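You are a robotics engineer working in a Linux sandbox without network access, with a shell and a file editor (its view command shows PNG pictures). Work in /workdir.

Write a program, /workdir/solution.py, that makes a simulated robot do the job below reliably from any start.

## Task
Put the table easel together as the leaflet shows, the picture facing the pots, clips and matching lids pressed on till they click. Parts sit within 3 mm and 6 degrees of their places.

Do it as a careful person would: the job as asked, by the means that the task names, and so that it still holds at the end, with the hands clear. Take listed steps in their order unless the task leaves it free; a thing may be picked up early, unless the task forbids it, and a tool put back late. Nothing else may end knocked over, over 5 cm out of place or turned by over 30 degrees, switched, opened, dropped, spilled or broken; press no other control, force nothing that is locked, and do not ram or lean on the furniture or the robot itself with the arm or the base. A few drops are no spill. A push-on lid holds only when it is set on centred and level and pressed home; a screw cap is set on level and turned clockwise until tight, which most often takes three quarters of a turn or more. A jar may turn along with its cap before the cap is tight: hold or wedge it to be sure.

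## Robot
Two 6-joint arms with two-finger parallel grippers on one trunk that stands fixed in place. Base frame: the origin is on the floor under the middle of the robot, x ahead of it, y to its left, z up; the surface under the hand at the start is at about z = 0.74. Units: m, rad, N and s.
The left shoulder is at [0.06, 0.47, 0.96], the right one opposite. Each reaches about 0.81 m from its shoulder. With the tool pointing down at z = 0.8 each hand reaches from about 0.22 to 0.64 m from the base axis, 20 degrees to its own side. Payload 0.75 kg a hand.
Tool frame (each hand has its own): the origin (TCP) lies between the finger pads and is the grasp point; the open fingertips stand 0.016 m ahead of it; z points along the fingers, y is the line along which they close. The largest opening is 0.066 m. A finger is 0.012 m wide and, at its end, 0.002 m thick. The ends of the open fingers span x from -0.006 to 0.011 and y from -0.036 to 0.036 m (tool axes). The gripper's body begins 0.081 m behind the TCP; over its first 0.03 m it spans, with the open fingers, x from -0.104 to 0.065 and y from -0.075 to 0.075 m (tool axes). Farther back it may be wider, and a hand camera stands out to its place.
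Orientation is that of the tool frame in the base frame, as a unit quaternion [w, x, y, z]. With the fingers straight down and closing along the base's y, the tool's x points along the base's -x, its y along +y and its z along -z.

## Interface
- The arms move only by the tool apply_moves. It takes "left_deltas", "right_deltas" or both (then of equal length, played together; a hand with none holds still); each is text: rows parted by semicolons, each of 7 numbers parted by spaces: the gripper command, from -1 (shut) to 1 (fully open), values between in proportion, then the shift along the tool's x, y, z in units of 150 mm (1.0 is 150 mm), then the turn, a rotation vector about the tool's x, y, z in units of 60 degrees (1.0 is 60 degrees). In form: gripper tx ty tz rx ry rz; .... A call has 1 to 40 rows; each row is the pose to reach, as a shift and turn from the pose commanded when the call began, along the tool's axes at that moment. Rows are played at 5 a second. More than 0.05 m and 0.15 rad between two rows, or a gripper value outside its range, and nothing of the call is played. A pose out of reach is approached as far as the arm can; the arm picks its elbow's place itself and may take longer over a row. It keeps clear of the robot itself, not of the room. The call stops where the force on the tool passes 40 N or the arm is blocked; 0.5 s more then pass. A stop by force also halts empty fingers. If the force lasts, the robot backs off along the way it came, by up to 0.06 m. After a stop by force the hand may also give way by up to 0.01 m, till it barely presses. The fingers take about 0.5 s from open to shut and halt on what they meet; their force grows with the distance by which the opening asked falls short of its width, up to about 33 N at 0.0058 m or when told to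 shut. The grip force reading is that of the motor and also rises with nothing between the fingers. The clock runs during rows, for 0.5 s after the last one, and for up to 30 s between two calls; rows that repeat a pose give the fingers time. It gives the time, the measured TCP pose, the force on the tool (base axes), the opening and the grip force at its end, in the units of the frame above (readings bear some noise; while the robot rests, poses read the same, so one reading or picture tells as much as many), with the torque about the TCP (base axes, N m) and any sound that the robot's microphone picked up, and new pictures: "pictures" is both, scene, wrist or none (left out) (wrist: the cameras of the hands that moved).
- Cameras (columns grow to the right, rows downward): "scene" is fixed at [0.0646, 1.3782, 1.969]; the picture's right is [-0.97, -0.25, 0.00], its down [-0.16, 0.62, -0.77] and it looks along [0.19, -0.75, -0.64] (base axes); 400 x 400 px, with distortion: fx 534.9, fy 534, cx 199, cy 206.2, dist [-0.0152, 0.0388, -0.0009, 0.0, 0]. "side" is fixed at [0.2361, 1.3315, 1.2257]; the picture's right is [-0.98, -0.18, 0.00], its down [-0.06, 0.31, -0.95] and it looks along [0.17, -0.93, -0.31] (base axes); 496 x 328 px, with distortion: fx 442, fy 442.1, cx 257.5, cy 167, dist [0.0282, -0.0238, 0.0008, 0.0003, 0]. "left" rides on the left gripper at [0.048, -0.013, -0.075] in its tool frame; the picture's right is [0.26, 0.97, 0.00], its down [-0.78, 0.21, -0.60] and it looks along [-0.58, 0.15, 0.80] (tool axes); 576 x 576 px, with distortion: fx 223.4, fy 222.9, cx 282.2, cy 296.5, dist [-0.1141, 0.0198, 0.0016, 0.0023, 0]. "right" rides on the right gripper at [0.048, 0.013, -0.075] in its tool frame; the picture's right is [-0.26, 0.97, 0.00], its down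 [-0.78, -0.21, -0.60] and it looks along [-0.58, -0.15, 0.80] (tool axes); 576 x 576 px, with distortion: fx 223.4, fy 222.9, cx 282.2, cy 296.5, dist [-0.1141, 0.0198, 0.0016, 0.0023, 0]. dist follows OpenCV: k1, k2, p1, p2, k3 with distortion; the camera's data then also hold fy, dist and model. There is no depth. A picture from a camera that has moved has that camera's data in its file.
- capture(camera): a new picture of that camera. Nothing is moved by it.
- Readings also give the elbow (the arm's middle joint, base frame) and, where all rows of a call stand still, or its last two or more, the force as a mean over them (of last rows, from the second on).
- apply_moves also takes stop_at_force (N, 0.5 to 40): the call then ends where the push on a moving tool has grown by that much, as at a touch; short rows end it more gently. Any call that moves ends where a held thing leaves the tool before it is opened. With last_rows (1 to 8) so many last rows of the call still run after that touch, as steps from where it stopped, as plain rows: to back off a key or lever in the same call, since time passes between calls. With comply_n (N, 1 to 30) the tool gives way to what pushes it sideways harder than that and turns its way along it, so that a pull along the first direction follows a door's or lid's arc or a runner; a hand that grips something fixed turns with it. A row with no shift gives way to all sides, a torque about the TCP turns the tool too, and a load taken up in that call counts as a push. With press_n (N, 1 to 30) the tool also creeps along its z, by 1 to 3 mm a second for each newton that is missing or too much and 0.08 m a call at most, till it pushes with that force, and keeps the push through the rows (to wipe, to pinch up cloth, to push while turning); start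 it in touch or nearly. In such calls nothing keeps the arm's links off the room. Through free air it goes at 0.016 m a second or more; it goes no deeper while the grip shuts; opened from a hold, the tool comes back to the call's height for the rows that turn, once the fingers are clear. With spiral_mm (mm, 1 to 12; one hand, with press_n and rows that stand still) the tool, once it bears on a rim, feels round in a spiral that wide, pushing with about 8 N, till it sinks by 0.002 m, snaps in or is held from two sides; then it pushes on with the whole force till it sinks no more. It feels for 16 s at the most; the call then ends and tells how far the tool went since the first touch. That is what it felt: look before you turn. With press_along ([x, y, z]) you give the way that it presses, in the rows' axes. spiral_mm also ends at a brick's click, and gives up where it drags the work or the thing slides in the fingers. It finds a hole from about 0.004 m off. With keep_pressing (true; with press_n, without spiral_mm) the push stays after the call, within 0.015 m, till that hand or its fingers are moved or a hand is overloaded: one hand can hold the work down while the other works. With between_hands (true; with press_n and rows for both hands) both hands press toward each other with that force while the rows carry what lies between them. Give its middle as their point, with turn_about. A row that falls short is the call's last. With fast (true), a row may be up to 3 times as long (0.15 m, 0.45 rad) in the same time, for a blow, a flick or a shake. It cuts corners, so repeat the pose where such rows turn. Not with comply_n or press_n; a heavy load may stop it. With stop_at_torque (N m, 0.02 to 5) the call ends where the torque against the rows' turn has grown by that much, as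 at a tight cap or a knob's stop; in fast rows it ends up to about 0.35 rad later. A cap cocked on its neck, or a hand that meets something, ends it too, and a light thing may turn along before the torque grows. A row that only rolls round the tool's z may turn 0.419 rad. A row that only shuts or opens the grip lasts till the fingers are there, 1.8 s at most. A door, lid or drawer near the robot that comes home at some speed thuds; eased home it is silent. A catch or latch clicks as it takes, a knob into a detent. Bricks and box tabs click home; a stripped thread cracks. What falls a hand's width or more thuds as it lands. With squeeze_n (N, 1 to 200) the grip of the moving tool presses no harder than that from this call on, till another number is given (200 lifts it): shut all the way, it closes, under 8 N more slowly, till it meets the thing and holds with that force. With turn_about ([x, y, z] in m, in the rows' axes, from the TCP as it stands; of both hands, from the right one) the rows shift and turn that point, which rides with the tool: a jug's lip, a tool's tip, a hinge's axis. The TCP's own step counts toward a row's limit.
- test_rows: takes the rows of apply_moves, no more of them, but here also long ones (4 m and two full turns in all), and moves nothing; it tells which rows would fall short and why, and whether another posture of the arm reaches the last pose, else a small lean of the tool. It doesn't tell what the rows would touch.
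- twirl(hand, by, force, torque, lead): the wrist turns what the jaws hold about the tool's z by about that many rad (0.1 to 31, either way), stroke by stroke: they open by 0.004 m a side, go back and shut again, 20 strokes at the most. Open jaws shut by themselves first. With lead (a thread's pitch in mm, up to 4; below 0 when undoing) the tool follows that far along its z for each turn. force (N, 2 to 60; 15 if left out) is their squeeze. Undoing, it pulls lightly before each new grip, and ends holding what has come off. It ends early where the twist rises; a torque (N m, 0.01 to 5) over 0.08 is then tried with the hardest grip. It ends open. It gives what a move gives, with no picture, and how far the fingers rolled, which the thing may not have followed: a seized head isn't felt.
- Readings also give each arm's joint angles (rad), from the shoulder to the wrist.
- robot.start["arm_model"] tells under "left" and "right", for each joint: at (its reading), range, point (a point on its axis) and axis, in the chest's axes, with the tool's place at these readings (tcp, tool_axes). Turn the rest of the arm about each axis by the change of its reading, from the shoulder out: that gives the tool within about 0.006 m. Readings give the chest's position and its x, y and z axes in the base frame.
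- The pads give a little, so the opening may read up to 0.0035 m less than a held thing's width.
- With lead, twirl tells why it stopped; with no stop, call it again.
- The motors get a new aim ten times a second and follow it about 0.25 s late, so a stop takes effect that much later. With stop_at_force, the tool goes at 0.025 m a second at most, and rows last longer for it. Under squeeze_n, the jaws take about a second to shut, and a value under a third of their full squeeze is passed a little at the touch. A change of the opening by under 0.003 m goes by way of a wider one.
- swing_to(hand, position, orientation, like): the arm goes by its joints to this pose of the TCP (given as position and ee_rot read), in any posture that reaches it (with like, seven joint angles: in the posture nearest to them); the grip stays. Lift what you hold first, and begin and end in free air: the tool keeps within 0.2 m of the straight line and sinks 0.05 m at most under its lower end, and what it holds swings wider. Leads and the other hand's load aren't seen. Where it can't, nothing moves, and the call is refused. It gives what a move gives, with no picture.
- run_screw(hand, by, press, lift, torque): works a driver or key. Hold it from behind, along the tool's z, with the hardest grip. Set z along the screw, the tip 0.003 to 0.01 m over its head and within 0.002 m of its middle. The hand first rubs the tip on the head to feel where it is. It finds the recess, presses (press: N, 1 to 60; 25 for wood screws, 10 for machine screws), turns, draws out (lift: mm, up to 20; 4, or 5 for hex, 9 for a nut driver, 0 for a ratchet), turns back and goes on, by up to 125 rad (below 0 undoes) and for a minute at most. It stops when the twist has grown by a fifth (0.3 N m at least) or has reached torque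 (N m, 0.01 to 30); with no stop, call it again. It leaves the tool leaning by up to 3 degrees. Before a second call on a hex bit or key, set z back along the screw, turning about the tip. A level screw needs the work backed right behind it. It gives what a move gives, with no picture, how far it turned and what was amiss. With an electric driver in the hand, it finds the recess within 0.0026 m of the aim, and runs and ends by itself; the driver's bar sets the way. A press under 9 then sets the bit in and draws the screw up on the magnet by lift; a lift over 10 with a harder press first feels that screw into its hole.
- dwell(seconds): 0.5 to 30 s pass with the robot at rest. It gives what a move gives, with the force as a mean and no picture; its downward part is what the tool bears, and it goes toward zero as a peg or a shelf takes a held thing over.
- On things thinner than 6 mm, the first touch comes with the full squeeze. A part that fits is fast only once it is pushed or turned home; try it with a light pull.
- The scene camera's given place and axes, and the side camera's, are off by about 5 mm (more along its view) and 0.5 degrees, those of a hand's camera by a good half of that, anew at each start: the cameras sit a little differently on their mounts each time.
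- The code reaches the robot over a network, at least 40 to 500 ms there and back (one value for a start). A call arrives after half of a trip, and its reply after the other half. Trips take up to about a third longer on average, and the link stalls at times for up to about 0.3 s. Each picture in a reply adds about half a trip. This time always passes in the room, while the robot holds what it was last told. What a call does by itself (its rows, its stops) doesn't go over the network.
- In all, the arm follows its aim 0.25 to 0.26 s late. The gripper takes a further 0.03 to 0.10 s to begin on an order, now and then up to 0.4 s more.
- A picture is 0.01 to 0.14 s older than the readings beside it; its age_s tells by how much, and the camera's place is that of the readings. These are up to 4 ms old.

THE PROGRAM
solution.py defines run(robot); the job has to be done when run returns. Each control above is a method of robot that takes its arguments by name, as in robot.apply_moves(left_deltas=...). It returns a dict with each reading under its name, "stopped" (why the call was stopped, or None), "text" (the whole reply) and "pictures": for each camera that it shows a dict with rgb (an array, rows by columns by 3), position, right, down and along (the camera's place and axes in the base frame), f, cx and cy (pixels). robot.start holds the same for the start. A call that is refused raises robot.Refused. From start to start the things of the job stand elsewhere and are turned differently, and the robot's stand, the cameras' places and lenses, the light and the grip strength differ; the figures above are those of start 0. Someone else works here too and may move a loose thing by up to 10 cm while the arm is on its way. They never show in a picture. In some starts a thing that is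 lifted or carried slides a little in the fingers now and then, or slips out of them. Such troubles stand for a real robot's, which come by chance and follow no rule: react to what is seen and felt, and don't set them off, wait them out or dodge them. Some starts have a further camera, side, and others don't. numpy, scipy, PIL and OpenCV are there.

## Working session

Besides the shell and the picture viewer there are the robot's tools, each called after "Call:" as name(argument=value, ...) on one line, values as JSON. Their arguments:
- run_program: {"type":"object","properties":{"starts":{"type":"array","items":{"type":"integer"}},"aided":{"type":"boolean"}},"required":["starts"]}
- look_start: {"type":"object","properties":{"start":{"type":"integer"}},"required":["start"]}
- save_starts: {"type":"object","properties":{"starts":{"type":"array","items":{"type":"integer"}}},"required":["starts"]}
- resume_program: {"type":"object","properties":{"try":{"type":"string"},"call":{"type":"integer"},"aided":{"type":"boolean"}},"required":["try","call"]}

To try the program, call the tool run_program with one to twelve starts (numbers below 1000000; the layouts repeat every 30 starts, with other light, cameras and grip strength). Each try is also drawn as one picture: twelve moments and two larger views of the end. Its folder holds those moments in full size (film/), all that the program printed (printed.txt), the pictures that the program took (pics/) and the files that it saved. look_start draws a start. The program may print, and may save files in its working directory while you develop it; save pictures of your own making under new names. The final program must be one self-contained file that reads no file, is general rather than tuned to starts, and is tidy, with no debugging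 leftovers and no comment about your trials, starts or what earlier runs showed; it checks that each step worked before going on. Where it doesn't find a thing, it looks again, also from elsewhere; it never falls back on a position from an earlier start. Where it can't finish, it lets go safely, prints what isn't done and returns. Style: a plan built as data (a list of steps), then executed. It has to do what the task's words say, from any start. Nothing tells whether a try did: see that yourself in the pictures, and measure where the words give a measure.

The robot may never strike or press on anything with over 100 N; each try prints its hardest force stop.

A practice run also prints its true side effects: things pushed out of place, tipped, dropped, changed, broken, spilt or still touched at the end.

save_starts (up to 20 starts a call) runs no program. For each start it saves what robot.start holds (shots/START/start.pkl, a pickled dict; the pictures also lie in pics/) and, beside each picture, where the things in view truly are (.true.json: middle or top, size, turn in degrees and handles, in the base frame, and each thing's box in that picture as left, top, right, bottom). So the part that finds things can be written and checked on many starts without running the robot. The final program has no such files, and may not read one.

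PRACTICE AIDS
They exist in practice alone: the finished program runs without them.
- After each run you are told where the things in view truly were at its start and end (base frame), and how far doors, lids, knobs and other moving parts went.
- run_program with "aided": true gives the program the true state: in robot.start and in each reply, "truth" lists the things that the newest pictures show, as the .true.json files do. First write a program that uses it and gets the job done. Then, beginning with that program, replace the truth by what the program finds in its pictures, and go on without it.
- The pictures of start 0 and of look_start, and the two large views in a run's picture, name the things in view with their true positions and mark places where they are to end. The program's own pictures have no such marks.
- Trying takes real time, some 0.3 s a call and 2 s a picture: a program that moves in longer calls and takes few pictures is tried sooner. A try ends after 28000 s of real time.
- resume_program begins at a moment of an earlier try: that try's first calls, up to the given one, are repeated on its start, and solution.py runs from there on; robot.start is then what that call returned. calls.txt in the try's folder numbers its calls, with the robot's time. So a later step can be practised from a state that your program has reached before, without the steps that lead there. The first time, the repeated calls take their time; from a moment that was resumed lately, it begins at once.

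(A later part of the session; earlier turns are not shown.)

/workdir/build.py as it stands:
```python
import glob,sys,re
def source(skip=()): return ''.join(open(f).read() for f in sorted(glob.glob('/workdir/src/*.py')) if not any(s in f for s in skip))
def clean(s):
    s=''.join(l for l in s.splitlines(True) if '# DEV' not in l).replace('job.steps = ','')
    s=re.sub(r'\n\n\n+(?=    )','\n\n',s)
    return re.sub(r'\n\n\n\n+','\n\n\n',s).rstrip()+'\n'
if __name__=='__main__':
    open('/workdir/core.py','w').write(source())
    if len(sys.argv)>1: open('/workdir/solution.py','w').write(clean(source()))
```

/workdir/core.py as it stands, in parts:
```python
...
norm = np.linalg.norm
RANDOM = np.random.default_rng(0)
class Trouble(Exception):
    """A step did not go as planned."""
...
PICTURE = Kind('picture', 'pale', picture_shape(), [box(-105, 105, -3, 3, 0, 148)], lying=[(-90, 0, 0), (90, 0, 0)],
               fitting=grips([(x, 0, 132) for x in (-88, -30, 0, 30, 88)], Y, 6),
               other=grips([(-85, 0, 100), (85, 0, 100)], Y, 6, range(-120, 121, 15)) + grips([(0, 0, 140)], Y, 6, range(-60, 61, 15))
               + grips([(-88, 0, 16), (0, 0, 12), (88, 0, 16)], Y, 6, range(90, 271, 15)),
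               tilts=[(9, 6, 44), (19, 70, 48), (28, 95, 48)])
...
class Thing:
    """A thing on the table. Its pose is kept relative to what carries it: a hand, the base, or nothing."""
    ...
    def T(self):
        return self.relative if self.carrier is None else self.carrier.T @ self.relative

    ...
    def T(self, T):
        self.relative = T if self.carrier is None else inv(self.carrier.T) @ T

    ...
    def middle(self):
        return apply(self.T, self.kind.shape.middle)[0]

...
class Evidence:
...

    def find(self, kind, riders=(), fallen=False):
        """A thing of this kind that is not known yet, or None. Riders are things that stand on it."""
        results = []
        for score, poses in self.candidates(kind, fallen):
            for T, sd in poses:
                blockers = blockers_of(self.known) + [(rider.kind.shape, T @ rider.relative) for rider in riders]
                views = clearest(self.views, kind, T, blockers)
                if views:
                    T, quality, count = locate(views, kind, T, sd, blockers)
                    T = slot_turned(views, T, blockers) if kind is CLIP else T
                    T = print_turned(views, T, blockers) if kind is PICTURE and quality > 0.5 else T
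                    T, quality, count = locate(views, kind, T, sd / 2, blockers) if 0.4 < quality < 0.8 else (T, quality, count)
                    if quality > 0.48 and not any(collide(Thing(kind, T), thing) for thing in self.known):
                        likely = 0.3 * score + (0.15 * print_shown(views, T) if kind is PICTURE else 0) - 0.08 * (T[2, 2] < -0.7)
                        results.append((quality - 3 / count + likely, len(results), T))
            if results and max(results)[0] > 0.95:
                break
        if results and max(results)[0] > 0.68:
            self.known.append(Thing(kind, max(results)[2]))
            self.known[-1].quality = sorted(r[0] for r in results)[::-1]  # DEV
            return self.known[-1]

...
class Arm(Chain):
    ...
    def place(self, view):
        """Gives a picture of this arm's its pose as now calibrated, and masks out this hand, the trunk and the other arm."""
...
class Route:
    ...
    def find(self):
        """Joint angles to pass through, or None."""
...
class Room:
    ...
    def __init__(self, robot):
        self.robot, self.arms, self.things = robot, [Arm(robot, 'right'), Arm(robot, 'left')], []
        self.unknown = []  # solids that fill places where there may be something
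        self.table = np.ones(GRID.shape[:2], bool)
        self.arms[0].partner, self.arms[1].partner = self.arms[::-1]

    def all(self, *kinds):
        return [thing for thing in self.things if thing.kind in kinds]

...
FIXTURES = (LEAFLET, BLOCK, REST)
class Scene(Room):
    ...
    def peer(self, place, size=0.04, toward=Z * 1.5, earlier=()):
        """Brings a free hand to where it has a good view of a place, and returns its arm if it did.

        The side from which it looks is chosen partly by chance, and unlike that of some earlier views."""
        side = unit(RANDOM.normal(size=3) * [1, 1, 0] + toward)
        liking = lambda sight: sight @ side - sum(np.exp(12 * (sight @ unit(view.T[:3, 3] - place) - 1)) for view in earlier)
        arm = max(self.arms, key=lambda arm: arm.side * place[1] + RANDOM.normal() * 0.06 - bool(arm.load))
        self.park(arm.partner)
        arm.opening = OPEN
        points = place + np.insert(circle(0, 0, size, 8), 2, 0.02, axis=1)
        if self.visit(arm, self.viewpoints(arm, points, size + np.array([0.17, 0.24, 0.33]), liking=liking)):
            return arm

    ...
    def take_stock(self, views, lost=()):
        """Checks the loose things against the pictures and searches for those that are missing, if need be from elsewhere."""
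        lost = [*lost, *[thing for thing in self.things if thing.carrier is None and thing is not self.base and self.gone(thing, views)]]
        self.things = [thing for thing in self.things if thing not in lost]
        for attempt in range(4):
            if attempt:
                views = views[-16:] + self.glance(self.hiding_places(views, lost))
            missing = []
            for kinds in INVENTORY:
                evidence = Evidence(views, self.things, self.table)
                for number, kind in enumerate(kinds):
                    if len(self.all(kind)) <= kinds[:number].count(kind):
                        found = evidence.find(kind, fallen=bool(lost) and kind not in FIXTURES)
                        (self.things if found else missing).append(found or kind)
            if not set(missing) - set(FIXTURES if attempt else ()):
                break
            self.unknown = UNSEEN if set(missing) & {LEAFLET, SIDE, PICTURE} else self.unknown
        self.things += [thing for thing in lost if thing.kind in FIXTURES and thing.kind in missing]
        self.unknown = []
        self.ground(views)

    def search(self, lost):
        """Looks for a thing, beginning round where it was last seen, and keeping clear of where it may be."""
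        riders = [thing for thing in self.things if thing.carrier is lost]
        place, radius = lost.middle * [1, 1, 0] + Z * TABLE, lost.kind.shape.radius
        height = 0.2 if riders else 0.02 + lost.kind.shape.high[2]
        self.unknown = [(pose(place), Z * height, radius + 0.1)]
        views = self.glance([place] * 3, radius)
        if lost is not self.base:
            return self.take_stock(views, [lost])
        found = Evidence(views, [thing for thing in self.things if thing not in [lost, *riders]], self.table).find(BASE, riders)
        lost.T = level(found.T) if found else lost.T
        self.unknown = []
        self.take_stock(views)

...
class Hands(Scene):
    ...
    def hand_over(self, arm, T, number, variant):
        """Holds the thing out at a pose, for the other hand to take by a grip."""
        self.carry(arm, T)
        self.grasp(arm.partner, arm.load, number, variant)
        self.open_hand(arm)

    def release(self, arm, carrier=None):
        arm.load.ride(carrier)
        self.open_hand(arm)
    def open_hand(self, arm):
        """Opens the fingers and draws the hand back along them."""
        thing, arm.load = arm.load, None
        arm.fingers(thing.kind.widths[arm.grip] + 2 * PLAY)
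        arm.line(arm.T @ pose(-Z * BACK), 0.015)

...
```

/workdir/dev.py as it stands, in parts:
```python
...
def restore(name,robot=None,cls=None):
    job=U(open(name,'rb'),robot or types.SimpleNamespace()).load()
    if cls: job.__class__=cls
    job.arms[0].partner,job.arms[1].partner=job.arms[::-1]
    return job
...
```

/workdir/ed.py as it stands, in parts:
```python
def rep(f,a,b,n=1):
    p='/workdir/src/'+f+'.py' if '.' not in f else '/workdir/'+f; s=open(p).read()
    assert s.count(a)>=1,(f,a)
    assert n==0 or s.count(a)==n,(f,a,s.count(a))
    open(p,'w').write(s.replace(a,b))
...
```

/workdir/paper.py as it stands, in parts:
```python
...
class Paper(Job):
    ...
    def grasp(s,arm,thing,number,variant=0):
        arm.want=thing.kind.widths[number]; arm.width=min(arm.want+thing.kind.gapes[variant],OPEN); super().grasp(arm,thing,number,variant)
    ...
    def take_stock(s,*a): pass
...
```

```bash
cd /workdir; ls runs/061_start15 | tr '\n' ' '; python3 -c "
import cv2,numpy as np
a=[cv2.imread('runs/061_start15/o_%d.jpg'%n) for n in (182,215)]
cv2.imwrite('v/a.png',np.hstack(a))"; cat t23.py
```

```text
calls.txt ck_034_survey.pkl ck_055_hover.pkl ck_069_left_side.pkl ck_080_hover.pkl ck_094_right_side.pkl ck_106_hover.pkl ck_121_top_rail.pkl ck_148_hover.pkl ck_162_lower_rail.pkl ck_173_trouble.pkl ck_183_trouble.pkl ck_193_trouble.pkl ck_216_trouble.pkl ck_250_trouble.pkl ck_260_trouble.pkl ck_270_trouble.pkl ck_305_trouble.pkl ck_315_trouble.pkl cmp_044.pkl cmp_057.pkl cmp_063.pkl cmp_069.pkl cmp_082.pkl cmp_088.pkl cmp_094.pkl cmp_108.pkl cmp_114.pkl cmp_121.pkl cmp_150.pkl cmp_156.pkl cmp_162.pkl film film.png log.txt o_036.jpg o_038.jpg o_044.jpg o_046.jpg o_048.jpg o_057.jpg o_063.jpg o_069.jpg o_071.jpg o_073.jpg o_082.jpg o_088.jpg o_094.jpg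 o_096.jpg o_098.jpg o_108.jpg o_114.jpg o_121.jpg o_123.jpg o_125.jpg o_136.jpg o_138.jpg o_140.jpg o_150.jpg o_156.jpg o_162.jpg o_164.jpg o_166.jpg o_182.jpg o_192.jpg o_215.jpg o_249.jpg o_259.jpg o_269.jpg o_304.jpg o_312.jpg o_314.jpg o_322.jpg pics printed.txt solution.py from dev import *
import glob,os,time
for s in (0,3,15,18,22,25):
    r='060_start%d'%s; caps=[int(l.split()[0]) for l in open('runs/%s/calls.txt'%r) if 'capture' in l]
    for f in sorted(glob.glob('runs/%s/ck_*_trouble.pkl'%r)):
        job=restore(f,cls=Job)
        if any(a.load and a.load.kind is PICTURE for a in job.arms): break
    n=int(os.path.basename(f).split('_')[1]); V=[view_of(job,pic_of(r,c)) for c in caps if c>n][:3]
    pic=job.all(PICTURE)[0]; job.things.remove(pic)
    for a in job.arms: a.load=None
    for k in range(3):
        t0=time.time(); t=Evidence(V,job.things,job.table).find(PICTURE,fallen=True)
        print(s,*((t.middle.round(2),'back',t.T[:3,1].round(1),'up',t.T[:3,2].round(1),np.round(t.quality[:2],2),round(print_shown(V,t.T),2)) if t else [None]),'%.0fs'%(time.time()-t0))
```

View /workdir/v/a.png

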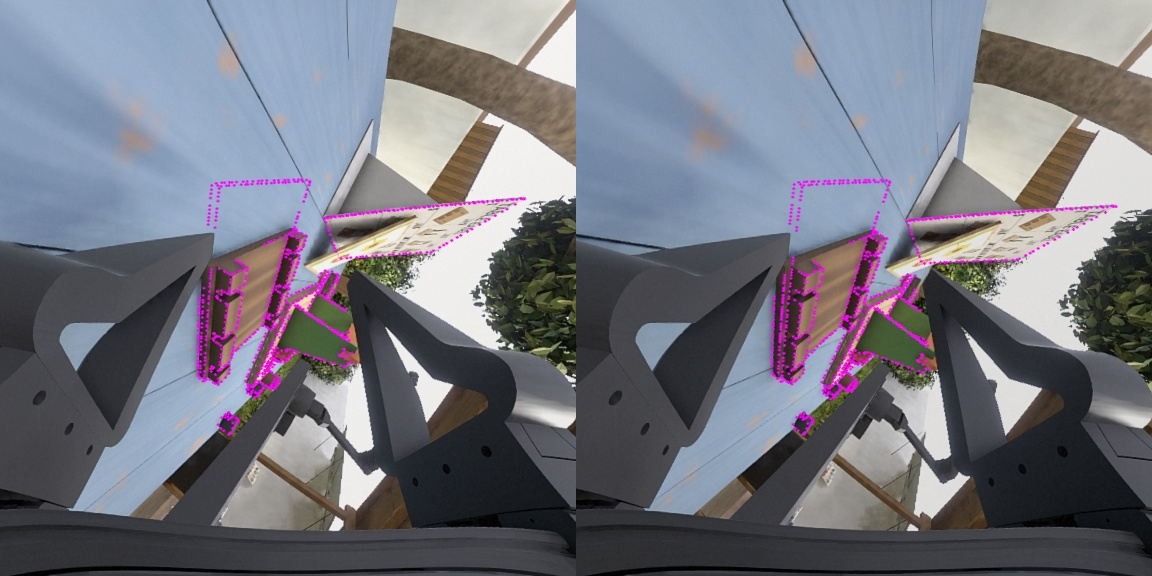

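```bash
cd /workdir; export OMP_NUM_THREADS=1 OPENBLAS_NUM_THREADS=1; python3 -c "
from dev import *
import glob
for f in sorted(glob.glob('runs/061_start15/ck_*trouble.pkl')):
    j=restore(f,cls=Job); p=j.all(PICTURE)[0]; print(f[-15:],p.middle.round(3),p.T[:3,1].round(2),np.round(getattr(p,'quality',[0])[:4],2))
"; cat src/f_match.py; sed -n 1,122p src/e_view.py | grep -n "def likeness" -A22
```

```text
173_trouble.pkl [0.554 0.117 1.003] [ 0.94  0.34 -0.01] [1.17 1.15]
183_trouble.pkl [0.566 0.235 0.747] [ 0.   -0.02  1.  ] [0.82 0.8  0.68]
193_trouble.pkl [0.56  0.229 0.756] [-0.04 -0.03  1.  ] [0.72]
216_trouble.pkl [0.568 0.235 0.749] [ 0.03 -0.07  1.  ] [0.68 0.33 0.28]
250_trouble.pkl [0.568 0.233 0.751] [-0.02 -0.01  1.  ] [0.72 0.34]
260_trouble.pkl [0.566 0.232 0.757] [ 0.01 -0.02  1.  ] [0.75 0.73 0.7  0.28]
270_trouble.pkl [0.568 0.233 0.758] [ 0.06 -0.09  0.99] [0.68 0.32 0.27]
305_trouble.pkl [0.566 0.234 0.751] [-0.03 -0.02  1.  ] [0.72]
315_trouble.pkl [0.562 0.231 0.753] [0.03 0.01 1.  ] [0.7]
# ---------------------------------------------------------------- fitting shapes to pictures

def edge_points(view, kind, T, blockers, origin):
    """A thing's edge points in a picture, without those that could be mixed up with a parallel edge close by: their
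    pixels and normals, which lie on its rim, and how far each moves along its normal per twist about an origin."""
    index, pixels, normals, rim = view.outline(kind.shape, T, blockers)
    i, j = cKDTree(pixels).query_pairs(4.5, output_type='ndarray').T
    gap = abs(dot(pixels[i] - pixels[j], normals[i]))
    close = (gap > 0.5) & (gap < 2.8) & (abs(dot(normals[i], normals[j])) > 0.95)
    keep = rim | ~np.isin(np.arange(len(index)), np.r_[i[close], j[close]])
    points, pixels, normals = apply(T, kind.shape.points[index[keep]]), pixels[keep], normals[keep]
    slope = np.stack([dot(view.project(points + axis * 1e-6) - pixels, normals) * 1e6 for axis in np.eye(3)], 1)
    return pixels, normals, rim[keep], np.hstack([slope, np.cross(points - origin, slope)])


def search(slopes, exact, strength, sd, count=240):
    """The twist under which most edge points meet an edge of the picture.

    Many guesses each pair one point after another with an edge, taking next a point that they are still unsure
    of; now and then the guesses that fit all points best replace the others."""
    reach = (strength.shape[1] - 1) / 4
    twists, covariances = np.zeros((count, 6)), np.tile(np.diag(sd ** 2), (count, 1, 1))
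    each, points = np.arange(count), np.arange(len(slopes))
    for blur in (5, 3.5, 2.5, 2):
        for _ in range(5):
            offered = RANDOM.integers(len(slopes), size=(count, 7))
            pulls = slopes[offered] @ covariances
            variances = dot(pulls, slopes[offered]) + 1.2
            best = each, variances.argmax(1)
            point, pull, variance = offered[best], pulls[best], variances[best][:, None]
            surprise = exact[point] - dot(slopes[point], twists)[:, None]
            odds = np.cumsum(strength[point] ** 2 * np.exp(-surprise ** 2 / variance / 2), 1)
            drawn = (odds < RANDOM.random((count, 1)) * (odds[:, -1:] + 0.08)).sum(1)
            gain = pull / variance * (drawn < odds.shape[1])[:, None]
            twists += gain * surprise[each, np.minimum(drawn, odds.shape[1] - 1)][:, None]
            covariances -= gain[:, :, None] * pull[:, None]
        table = np.pad(strength, ((0, 0), (12, 12)))
        table = np.max([np.roll(table, k, 1) * np.exp(-(k / blur) ** 2) for k in range(-6, 7)], 0)
        columns = np.clip(np.rint((twists @ slopes.T + reach) * 2 + 12).astype(int), 0, table.shape[1] - 1)
        merit = table[points, columns].mean(1) - 0.004 * ((twists / sd) ** 2).sum(1)
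        keep = np.argsort(-merit)[each % (count // 5)]
        twists, covariances = twists[keep], covariances[keep]
    return twists[0]


def match(views, parts, sd, blockers=(), pivot=None):
    """The motion that brings the edges of some parts (kind and pose) onto those of the pictures.

    It is sought within a few standard deviations, which hold in the pivot's frame, or else about the first part's origin."""
    start = pivot = pose(parts[0][1][:3, 3]) if pivot is None else pivot
    for scale in (1, 0.4, 0.16):
        motion = pivot @ inv(start)
        bodies = [(kind.shape, motion @ T) for kind, T in parts]
        seen = [(view, kind, edge_points(view, kind, motion @ T, [*blockers, *bodies[:k], *bodies[k + 1:]], pivot[:3, 3]))
                for view in views for k, (kind, T) in enumerate(parts)]
        slopes = np.vstack([points[3] for *_, points in seen]) @ np.kron(np.eye(2), pivot[:3, :3])
        if len(slopes) < 10:
            break
        reach = min(2.2 * np.percentile(norm(slopes * sd * scale, axis=1), 80), 40) + 2
        if scale == 1 or reach > 5:
            peaks = [view.peaks(kind.colour, *points[:3], reach) for view, kind, points in seen if len(points[0])]
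            pivot = pivot @ nudge(np.eye(4), search(slopes, *np.hstack(peaks), sd * scale))
    return pivot @ inv(start)


class Sighting:
    """A thing fitted to one picture from a pose that is nearly right: how well it fits, and what that tells about its pose."""

    def __init__(self, view, kind, T, sd, blockers=()):
        self.view, self.camera, self.T, self.quality, self.count = view, view.T, T, 0, 0
        for reach in (2.5, 1.6):
            pixels, normals, rim, slopes = edge_points(view, kind, self.T, blockers, self.T[:3, 3])
            if len(pixels) < 10:
                return
            exact, strength = view.peaks(kind.colour, pixels, normals, rim, reach)
            nearest = np.arange(len(pixels)), (strength * np.exp(-(exact / reach) ** 2)).argmax(1)
            offsets, strength, twist = exact[nearest], strength[nearest], np.zeros(6)
            for _ in range(4):
                weights = strength / (1 + ((offsets - slopes @ twist) * 3 / reach) ** 2)
                information, pull = slopes.T * weights @ slopes, slopes.T * weights @ offsets
                twist = np.linalg.solve(information + np.diag(sd ** -2), pull + twist_to(self.T, T) / sd ** 2)
            self.T = nudge(self.T, twist)
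        self.count = len(pixels)
        self.quality = np.mean(np.minimum(strength * 2, 1) * np.exp(-((offsets - slopes @ twist) / 1.1) ** 2))
        self.covariance = np.linalg.inv(information + np.diag(spread(100, 100) ** -2))
        self.best = self.covariance @ (pull - information @ twist)
        self.weigh(spread(0.05, 0.02))

    def weigh(self, slack):
        """Prepares `misfit` for a camera whose pose is unsure by so much."""
        lever = np.eye(6)
        lever[:3, 3:] = np.cross(self.T[:3, 3] - self.camera[:3, 3], np.eye(3))
        self.root = np.linalg.inv(np.linalg.cholesky(self.covariance + lever * slack ** 2 @ lever.T))
        return self

    def misfit(self, camera, T):
        """How far the picture disagrees with the camera and the thing being at these poses, in standard deviations."""
        return self.root @ (twist_to(self.T, self.camera @ inv(camera) @ T) - self.best)


def adjust(spreads, misfits):
    """The corrections, each about as large as its spread, under which the misfits are least."""
    sd = np.array(spreads)
    fit = least_squares(lambda x: np.concatenate([x, *misfits(x.reshape(sd.shape) * sd)]), np.zeros(sd.size),
                        loss='soft_l1', f_scale=2, ftol=1e-3, max_nfev=15, x_scale=10)
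    return fit.x.reshape(sd.shape) * sd


def locate(views, kind, T, sd, blockers=()):
    """The pose near T that fits several pictures best, its quality from 0 to 1, and how many edge points tell so."""
    found = match(views, [(kind, T)], sd, blockers) @ T
    slack = spread(1, 0.2)
    sightings = [Sighting(view, kind, found, np.minimum(sd, spread(1.5, 1)), blockers) for view in views]
    sightings = [sighting.weigh(slack) for sighting in sightings if sighting.count]
    if not sightings:
        return T, 0, 0
    counts = np.array([sighting.count for sighting in sightings])
    quality = np.average([sighting.quality for sighting in sightings], weights=np.sqrt(counts))
    twist, = adjust([sd], lambda x: [sighting.misfit(sighting.camera, nudge(T, x[0])) for sighting in sightings])
    return nudge(T, twist), quality, counts.sum()


63:    def likeness(self, colour, rgb):
64-        """How much colours of this picture are like a named one, from 0 to 1; overexposed ones may be brighter than they read."""
65-        levels = np.log((np.maximum(rgb, 0, dtype=np.float32) + 4) * (TABLE_BLUE / (self.blue + 4)).astype(np.float32))
66-        likeness, clipped = named_likeness(colour, levels), (rgb > 249).any(-1)
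67-        for more in ((0.3, 0.3, 0), (0.45, 0.15, 0), (0.15, 0.1, 0)):
68-            likeness[clipped] = np.maximum(likeness[clipped], named_likeness(colour, levels[clipped] + (rgb[clipped] > 249) * more))
69-        return likeness
70-
71-    def outline(self, shape, T, blockers=(), spacing=4):
72-        """The visible edge points of a shape: their numbers, pixels, normals in the picture, and which lie on its rim."""
73-        eye = apply(inv(T), self.T[:3, 3])[0]
74-        sight = eye - shape.points
75-        front, other = dot(shape.normals, sight) > 0, dot(shape.others, sight) > 0
76-        rim = (front != other) & shape.convex
77-        length = shape.lengths * norm(np.cross(shape.tangents, sight), axis=1) / dot(sight, sight) * self.focal[0]
78-        chosen = np.flatnonzero((rim | front & other & shape.sharp) & (shape.ranks < length / spacing))
79-        chosen = chosen[self.shows(self.project(apply(T, shape.points[chosen])))]
80-        for body, place in [(shape, T), *blockers]:
81-            local = apply(inv(place), np.vstack([self.T[:3, 3], apply(T, shape.points[chosen])]))
82-            chosen = chosen[~body.hides(local[0], local[1:])]
83-        points = shape.points[chosen]
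84-        pixels = self.project(apply(T, points))
85-        along = unit(self.project(apply(T, points + shape.tangents[chosen] * 1e-5)) - pixels)
```

```bash
cd /workdir; export OMP_NUM_THREADS=1 OPENBLAS_NUM_THREADS=1; cat ed.py; python3 - <<'E'
from ed import *
rep('i_scene',"key=lambda arm: arm.side * place[1] + RANDOM.normal() * 0.06 - bool(arm.load))","key=lambda arm: (not arm.load, arm.side * place[1] + RANDOM.normal() * 0.06))")
rep('k_hand',"""        self.grasp(arm.partner, arm.load, number, variant)
        self.open_hand(arm)""","""        try:
            self.grasp(arm.partner, arm.load, number, variant)
        except Lost as lost:
            raise Trouble(lost) from lost  # the first hand still has it, so there is no need to search for it
        self.open_hand(arm)""")
rep('f_seek','''    def find(self, kind, riders=(), fallen=False):
        """A thing of this kind that is not known yet, or None. Riders are things that stand on it."""''','''    def find(self, kind, riders=(), fallen=False, refuted=()):
        """A thing of this kind that is not known yet, or None. Riders are things that stand on it.

        It takes a better fit to believe in a place where the thing has been missed more than once."""''')
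rep('f_seek','''                        results.append((quality - 3 / count + likely, len(results), T))''','''                        misses = sum(other.kind is kind and norm(other.middle - Thing(kind, T).middle) < 0.03 for other in refuted)
                        results.append((quality - 3 / count + likely - 0.2 * (misses > 1), len(results), T))''')
rep('i_scene',"""                        found = evidence.find(kind, fallen=bool(lost) and kind not in FIXTURES)""","""                        found = evidence.find(kind, fallen=bool(lost) and kind not in FIXTURES, refuted=self.refuted * (attempt < 3))""")
rep('i_scene',"""        if lost is not self.base:
            return self.take_stock(views, [lost])""","""        if lost is not self.base:
            self.refuted.append(lost)
            return self.take_stock(views, [lost])""")
rep('h_room',"""        self.unknown = []  # solids that fill places where there may be something
""","""        self.unknown = []  # solids that fill places where there may be something
        self.refuted = []  # things that turned out not to be where they were thought to be
""")
E
python3 build.py; cat paper.py | head -60; sed -n 1,212p src/j_plan.py | head -110
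```

```text
def rep(f,a,b,n=1):
    p='/workdir/src/'+f+'.py' if '.' not in f else '/workdir/'+f; s=open(p).read()
    assert s.count(a)>=1,(f,a)
    assert n==0 or s.count(a)==n,(f,a,s.count(a))
    open(p,'w').write(s.replace(a,b))
def between(f,a,b,new):
    p='/workdir/src/'+f+'.py'; s=open(p).read(); i=s.index(a); k=s.index(b,i+1) if b else len(s)
    open(p,'w').write(s[:i]+new+s[k:])
"""dry run of the planning on saved scenes: no robot, no pictures"""
from dev import *
import sys,time,core
ROUTES='-r' in sys.argv
class PaperArm(Arm):
    def follow(s,path,tendency=0,lead=0): s.q=path[-1].copy(); s.clicks=1
    def fingers(s,opening,**k): s.opening=min(opening,OPEN); s.width=opening or s.want-.001
    def settle(s): pass
class Paper(Job):
    def ck(s,l):
        if l=='trouble' and not hasattr(s,'saved'): s.saved=1; c=copy.copy(s); s.__class__=Job; [setattr(a,'__class__',Arm) for a in s.arms]; save(s,'stuck/%s.pkl'%n.replace('/','_')); s.__class__=Paper; [setattr(a,'__class__',PaperArm) for a in s.arms]
    def look(s,arm): return None
    def confirm(s,*a): return True
    def inspect(s,arm): pass
    def compare(s,views,bearers=(),sd=None): return {t:1 for t in s.things}
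    def grasp(s,arm,thing,number,variant=0):
        arm.want=thing.kind.widths[number]; arm.width=min(arm.want+thing.kind.gapes[variant],OPEN); super().grasp(arm,thing,number,variant)
    def route(s,arm,goal):
        t0=time.time(); r=super().route(arm,goal) if ROUTES else np.array([arm.q,goal])
        if r is not None and arm.load and ROUTES:
            P=np.vstack([np.vstack([a,arm.between(a,b,.02)]) for a,b in zip(r,r[1:])]); e=s.exposure(arm,P); M=apply(arm.true(P)@arm.load.relative,arm.load.kind.shape.middle[None])[:,0]
            if len(P)>8: print('   EXPO %-10s ends %.2f %.2f max %.2f zmax %.2f len %d nodes %d %.1fs'%(arm.load.kind.name,e[0],e[-1],e.max(),M[:,2].max(),len(P),len(r),time.time()-t0))
        if r is None: print('   NOROUTE',arm.name,arm.load and arm.load.kind.name,arm.q.round(2),goal.round(2),(s.space(arm,np.array([arm.q,goal]),s.solids(arm.load))*1e3).round(1))
        return r
    def viewpoints(s,*a,**k): return super().viewpoints(*a,**k) if ROUTES else []
    def search(s,lost): pass
    def face(s,step,steps): return step.error()
    def sweep(s): return []
    def peer(s,*a,**k): return super().peer(*a,**k) if ROUTES else s.arms[0]
    def take_stock(s,*a): pass
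Insertion.say=lambda *a:None
for n in [a for a in sys.argv[1:] if a[0]!='-']:
    t=time.time(); print('=====',n)
    j=restore(f'scenes/{n}.pkl' if n.isdigit() else __import__('glob').glob(n+'*')[0],cls=Paper); j.robot.Refused=KeyError; j.stubborn=set(); j.setbacks=0
    for a in j.arms: a.__class__=PaperArm; a.clicks=0; a.drift=np.zeros(6)
    steps=fresh_steps(j) if hasattr(j,'steps') and not n.isdigit() else leaflet_steps(j.wells); j.steps=steps; (j.work(steps) if n.isdigit() else all(j.attempt(j.do,s,steps) for s in steps if not s.done)); print('#####',n,'not done',[s.name for s in steps if not s.done],'%.0fs'%(time.time()-t),flush=True)
# ---------------------------------------------------------------- the leaflet's steps

@dataclass(eq=False)
class Step:
    """One part to be fitted. Poses are in the base's frame, points in the part's."""
    name: str
    kind: Kind
    place: np.ndarray  # where the part ends
    depth: float  # how far it goes in, along its own z
    joints: list  # the points at which it meets what bears it (mm)
    force: float  # the most that it takes to press it home (N)
    on: tuple = ()  # the steps whose parts bear it; the base if none
    entry: np.ndarray = None  # where it is set down, if it then settles into its place by itself
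    righting: float = 0  # the share of the way from its entry to its place that it is guided as it goes in, lest it wedge
    hook: float = 0  # if it has no chamfer to guide it: where along its x the edge lies that is slid in first
    clicks: bool = False
    part: Thing = None  # once it is in
    done: bool = False

    def __post_init__(self):
        self.entry = self.place if self.entry is None else self.entry
        self.joints = np.array(self.joints) * MM
        self.failed_holds, self.refits = [], 0

    def home(self):
        """The place, turned the same way round as the part."""
        homes = self.place @ self.kind.symmetries
        return homes[apart(homes, self.part.relative)[1].argmin()]

    def error(self):
        """The twist from the part's place to where it is."""
        return twist_to(self.home(), self.part.relative) * [1, 1, 1, 1, 1, not self.kind.round]

    def within(self, distance, angle):
        """Whether the part's middle is within so many mm and degrees of its place."""
        error = self.error()
        middle = np.cross(error[3:], self.place[:3, :3] @ self.kind.shape.middle) + error[:3]
        return norm(middle) < distance * MM and norm(error[3:]) < angle * DEG

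    def undo(self):
        """Counts the part as loose again, and returns it."""
        part, self.part, self.done = self.part, None, False
        part.ride(None)
        return part

    def righted(self, height):
        """The twist that the entry is given when the part is at a height over it."""
        return self.righting * np.clip((self.depth + 0.009 - height) / 0.012, 0, 1) * twist_to(self.entry, self.place)

    def sways(self):
        """How far to either side the part may be slid and tilted while it is hooked in."""
        return [pose((0.005 * sign, 0, self.depth), Y * sign * 9 * DEG) for sign in (-1, 1) if self.hook]

    def give(self):
        """The motion by which the place follows the one part that bears it."""
        return nudge(self.on[0].place, self.on[0].error()) @ inv(self.on[0].place) if len(self.on) == 1 else np.eye(4)


def at(x, y, z, lean=0):
    return pose(np.array([x, y, z]) * MM, -X * lean * DEG)


def leaflet_steps(wells):
    """The plan, for wells whose rings have these colours."""
    sides = [Step(f'{hand} side', SIDE, at(x, 28.9, 7), 0.013, [(0, -13, 0), (0, 40, 0)], 6, hook=0.0045)
             for hand, x in (('left', -90), ('right', 90))]
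    ends = [(-90, 0, 0), (90, 0, 0)]
    rails = [Step('top rail', RAIL, at(0, 59.35, 137.8), 0.022, ends, 5, on=sides),
             Step('lower rail', RAIL, at(0, -13.65, 21.7), 0.021, ends, 0, on=sides, entry=at(0, -12, 23, -7), righting=0.4)]
    picture = Step('picture', PICTURE, at(0, -0.6, 44.6, 15), 0.012, ends, 0, on=sides, entry=at(0, -1.8, 44.2, 7))
    clips = [Step(f'{hand} clip', CLIP, picture.place @ at(x, 0, 127), 0.021, [(-15, 0, 0), (15, 0, 0)], 20, on=[picture], clicks=True)
             for hand, x in (('left', -60.15), ('right', 60.15))]
    pots = [Step(f'{colour} pot', POTS[colour], at(x, -67.5, 6), 0.014, [(0, 0, 0)], 0, hook=0.019) for colour, x in wells.items()]
    lids = [Step(f'{colour} lid', LIDS[colour], pot.place @ at(0, 0, 36.3), 0.008, [(0, 0, 0)], 20, on=[pot], hook=-0.0185, clicks=True)
            for colour, pot in zip(wells, pots)]
    return [*sides, *rails, picture, *clips, *pots, *lids]


def way_out(thing):
    """How a thing is lifted clear of whatever it stands in."""
    return Z * (0.04 if thing.kind in (SIDE, PICTURE, RAIL) else 0.03)


def way_in(step, T):
    """From a part's place to where it hovers."""
    return T[:3, 2] * (step.depth + HOVER)


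HOVER = 0.016


# ---------------------------------------------------------------- where the base should stand

class Sites:
    """Poses of the base on a lattice, with the ways between them and how well each suits the steps to come."""

    def __init__(self, scene, steps):
        self.scene, self.steps, base = scene, [step for step in steps if step.part is None], scene.base.T
        near = lambda here, low, high: here + 0.02 * np.arange(min(0, int((low - here) / 0.02)), max(0, int((high - here) / 0.02)) + 1)
        x, y, turn = np.meshgrid(near(base[0, 3], 0.3, 0.66), near(base[1, 3], -0.22, 0.22), np.arange(36) * 10 * DEG, indexing='ij')
        self.shape = x.shape
        self.poses = pose(np.c_[x.ravel(), y.ravel(), np.full(x.size, TABLE)], np.outer(turn + yaw_of(base), Z))
        self.here = np.argmin(np.add(*apart(self.poses, base)))
        self.loose = [thing for thing in scene.things if thing.carrier is None and thing.kind not in (BASE, SIDE, PICTURE, *FIXTURES)
                      and thing not in scene.stubborn]
        gaps = np.array([self.gap(thing) for thing in self.loose]).reshape(-1, x.size)
        self.crowded = gaps < np.minimum(0.012, gaps[:, [self.here]] - MM)
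        fixed = [self.gap(thing) for thing in scene.things if thing.carrier is None and thing not in [scene.base, *self.loose]]
        corners = apply(self.poses, np.insert(rectangle(-110, 110, -85, 85), 2, 0, axis=1) * MM)
        self.room = np.where(scene.on_table(corners).all(1), np.min(fixed, 0, initial=0.05), -1)
```

```bash
cd /workdir; export OMP_NUM_THREADS=1 OPENBLAS_NUM_THREADS=1; sed -i "s/j.stubborn=set(); j.setbacks=0/j.stubborn=set(); j.setbacks=0; j.refuted=[]/" paper.py; sed -i "s/^    if cls: job.__class__=cls/    if cls: job.__class__=cls\n    if not hasattr(job,'refuted'): job.refuted=[]/" dev.py; python3 paper.py 3 | tail -2; python3 build.py x; python3 -m pyflakes solution.py 2>&1 | head; python3 -c "import solution"; wc solution.py; grep -n "print(\|DEV\|open(" solution.py; head -30 solution.py; cp solution.py sol_062.py; rm -rf src_062; cp -r src src_062
```

```text
  leg picture [0.53 0.19 0.75] left [  0.   0. 132.] lean 40 variant 0 [ 0.37 -0.11  0.78] True None
  width 0.005
python3.13: No module named pyflakes
  2418  16694 133106 solution.py
2345:            print(lost)
2374:                print(trouble)
2378:                    print(more)
2394:                print(trouble)
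2406:                print(trouble)
2413:        print('Nothing is done: the parts could not be made out.')
2418:    print('Not done: ' + ', '.join(left) if left else 'The easel is put together.')
"""Puts the table easel together.

The hand cameras find every part by fitting its known shape to colours and edges. The arms are calibrated
against the easel's base, the base is turned to where both arms reach it, and each part is then picked up,
lined up over its place under both hand cameras, pressed home and checked.
"""
import copy
import itertools
from dataclasses import dataclass

import cv2
import numpy as np
from scipy.ndimage import gaussian_filter1d, map_coordinates
from scipy.optimize import least_squares
from scipy.sparse import csr_matrix
from scipy.sparse.csgraph import dijkstra
from scipy.spatial import cKDTree
from scipy.spatial.distance import cdist
from scipy.spatial.transform import Rotation

MM = 1e-3
DEG = np.pi / 180
TABLE = 0.74
X, Y, Z = np.eye(3)
norm = np.linalg.norm
RANDOM = np.random.default_rng(0)


class Trouble(Exception):
    """A step did not go as planned."""
Traceback (most recent call last):
  File "/workdir/paper.py", line 36, in <module>
    steps=fresh_steps(j) if hasattr(j,'steps') and not n.isdigit() else leaflet_steps(j.wells); j.steps=steps; (j.work(steps) if n.isdigit() else all(j.attempt(j.do,s,steps) for s in steps if not s.done)); print('#####',n,'not done',[s.name for s in steps if not s.done],'%.0fs'%(time.time()-t),flush=True)
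                                                                                                                ~~~~~~^^^^^^^
  File "/workdir/core.py", line 2413, in work
    return all(self.attempt(task, subject, steps) for task, subject in tasks)
  File "/workdir/core.py", line 2413, in <genexpr>
    return all(self.attempt(task, subject, steps) for task, subject in tasks)
               ~~~~~~~~~~~~^^^^^^^^^^^^^^^^^^^^^^
  File "/workdir/core.py", line 2397, in attempt
    task(subject)
    ~~~~^^^^^^^^^
  File "/workdir/core.py", line 2278, in do
    self.verify(step)
    ~~~~~~~~~~~^^^^^^
  File "/workdir/core.py", line 2265, in verify
    part.T = print_turned(views, part.T, self.blockers(part), 0.05) if part.kind is PICTURE else part.T
             ~~~~~~~~~~~~^^^^^^^^^^^^^^^^^^^^^^^^^^^^^^^^^^^^^^^^^^
  File "/workdir/core.py", line 780, in print_turned
    fits = [locate(views, PICTURE, turned, spread(5, 3), blockers) for turned in poses]
            ~~~~~~^^^^^^^^^^^^^^^^^^^^^^^^^^^^^^^^^^^^^^^^^^^^^^^^
  File "/workdir/core.py", line 724, in locate
    found = match(views, [(kind, T)], sd, blockers) @ T
            ~~~~~^^^^^^^^^^^^^^^^^^^^^^^^^^^^^^^^^^
  File "/workdir/core.py", line 667, in match
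    seen = [(view, kind, edge_points(view, kind, motion @ T, [*blockers, *bodies[:k], *bodies[k + 1:]], pivot[:3, 3]))
                         ~~~~~~~~~~~^^^^^^^^^^^^^^^^^^^^^^^^^^^^^^^^^^^^^^^^^^^^^^^^^^^^^^^^^^^^^^^^^^^^^^^^^^^^^^^^^
  File "/workdir/core.py", line 619, in edge_points
    index, pixels, normals, rim = view.outline(kind.shape, T, blockers)
                                  ^^^^^^^^^^^^
AttributeError: 'NoneType' object has no attribute 'outline'
```

```bash
cd /workdir; export OMP_NUM_THREADS=1 OPENBLAS_NUM_THREADS=1; sed -i "s/^Insertion.say=lambda \*a:None/Insertion.say=lambda *a:None; core.print_turned=lambda views,T,*a:T/" paper.py; python3 paper.py 3 | tail -2
```

```text
      brown lid 1.00 [-0.  0.  0.]
##### 3 not done [] 35s
```

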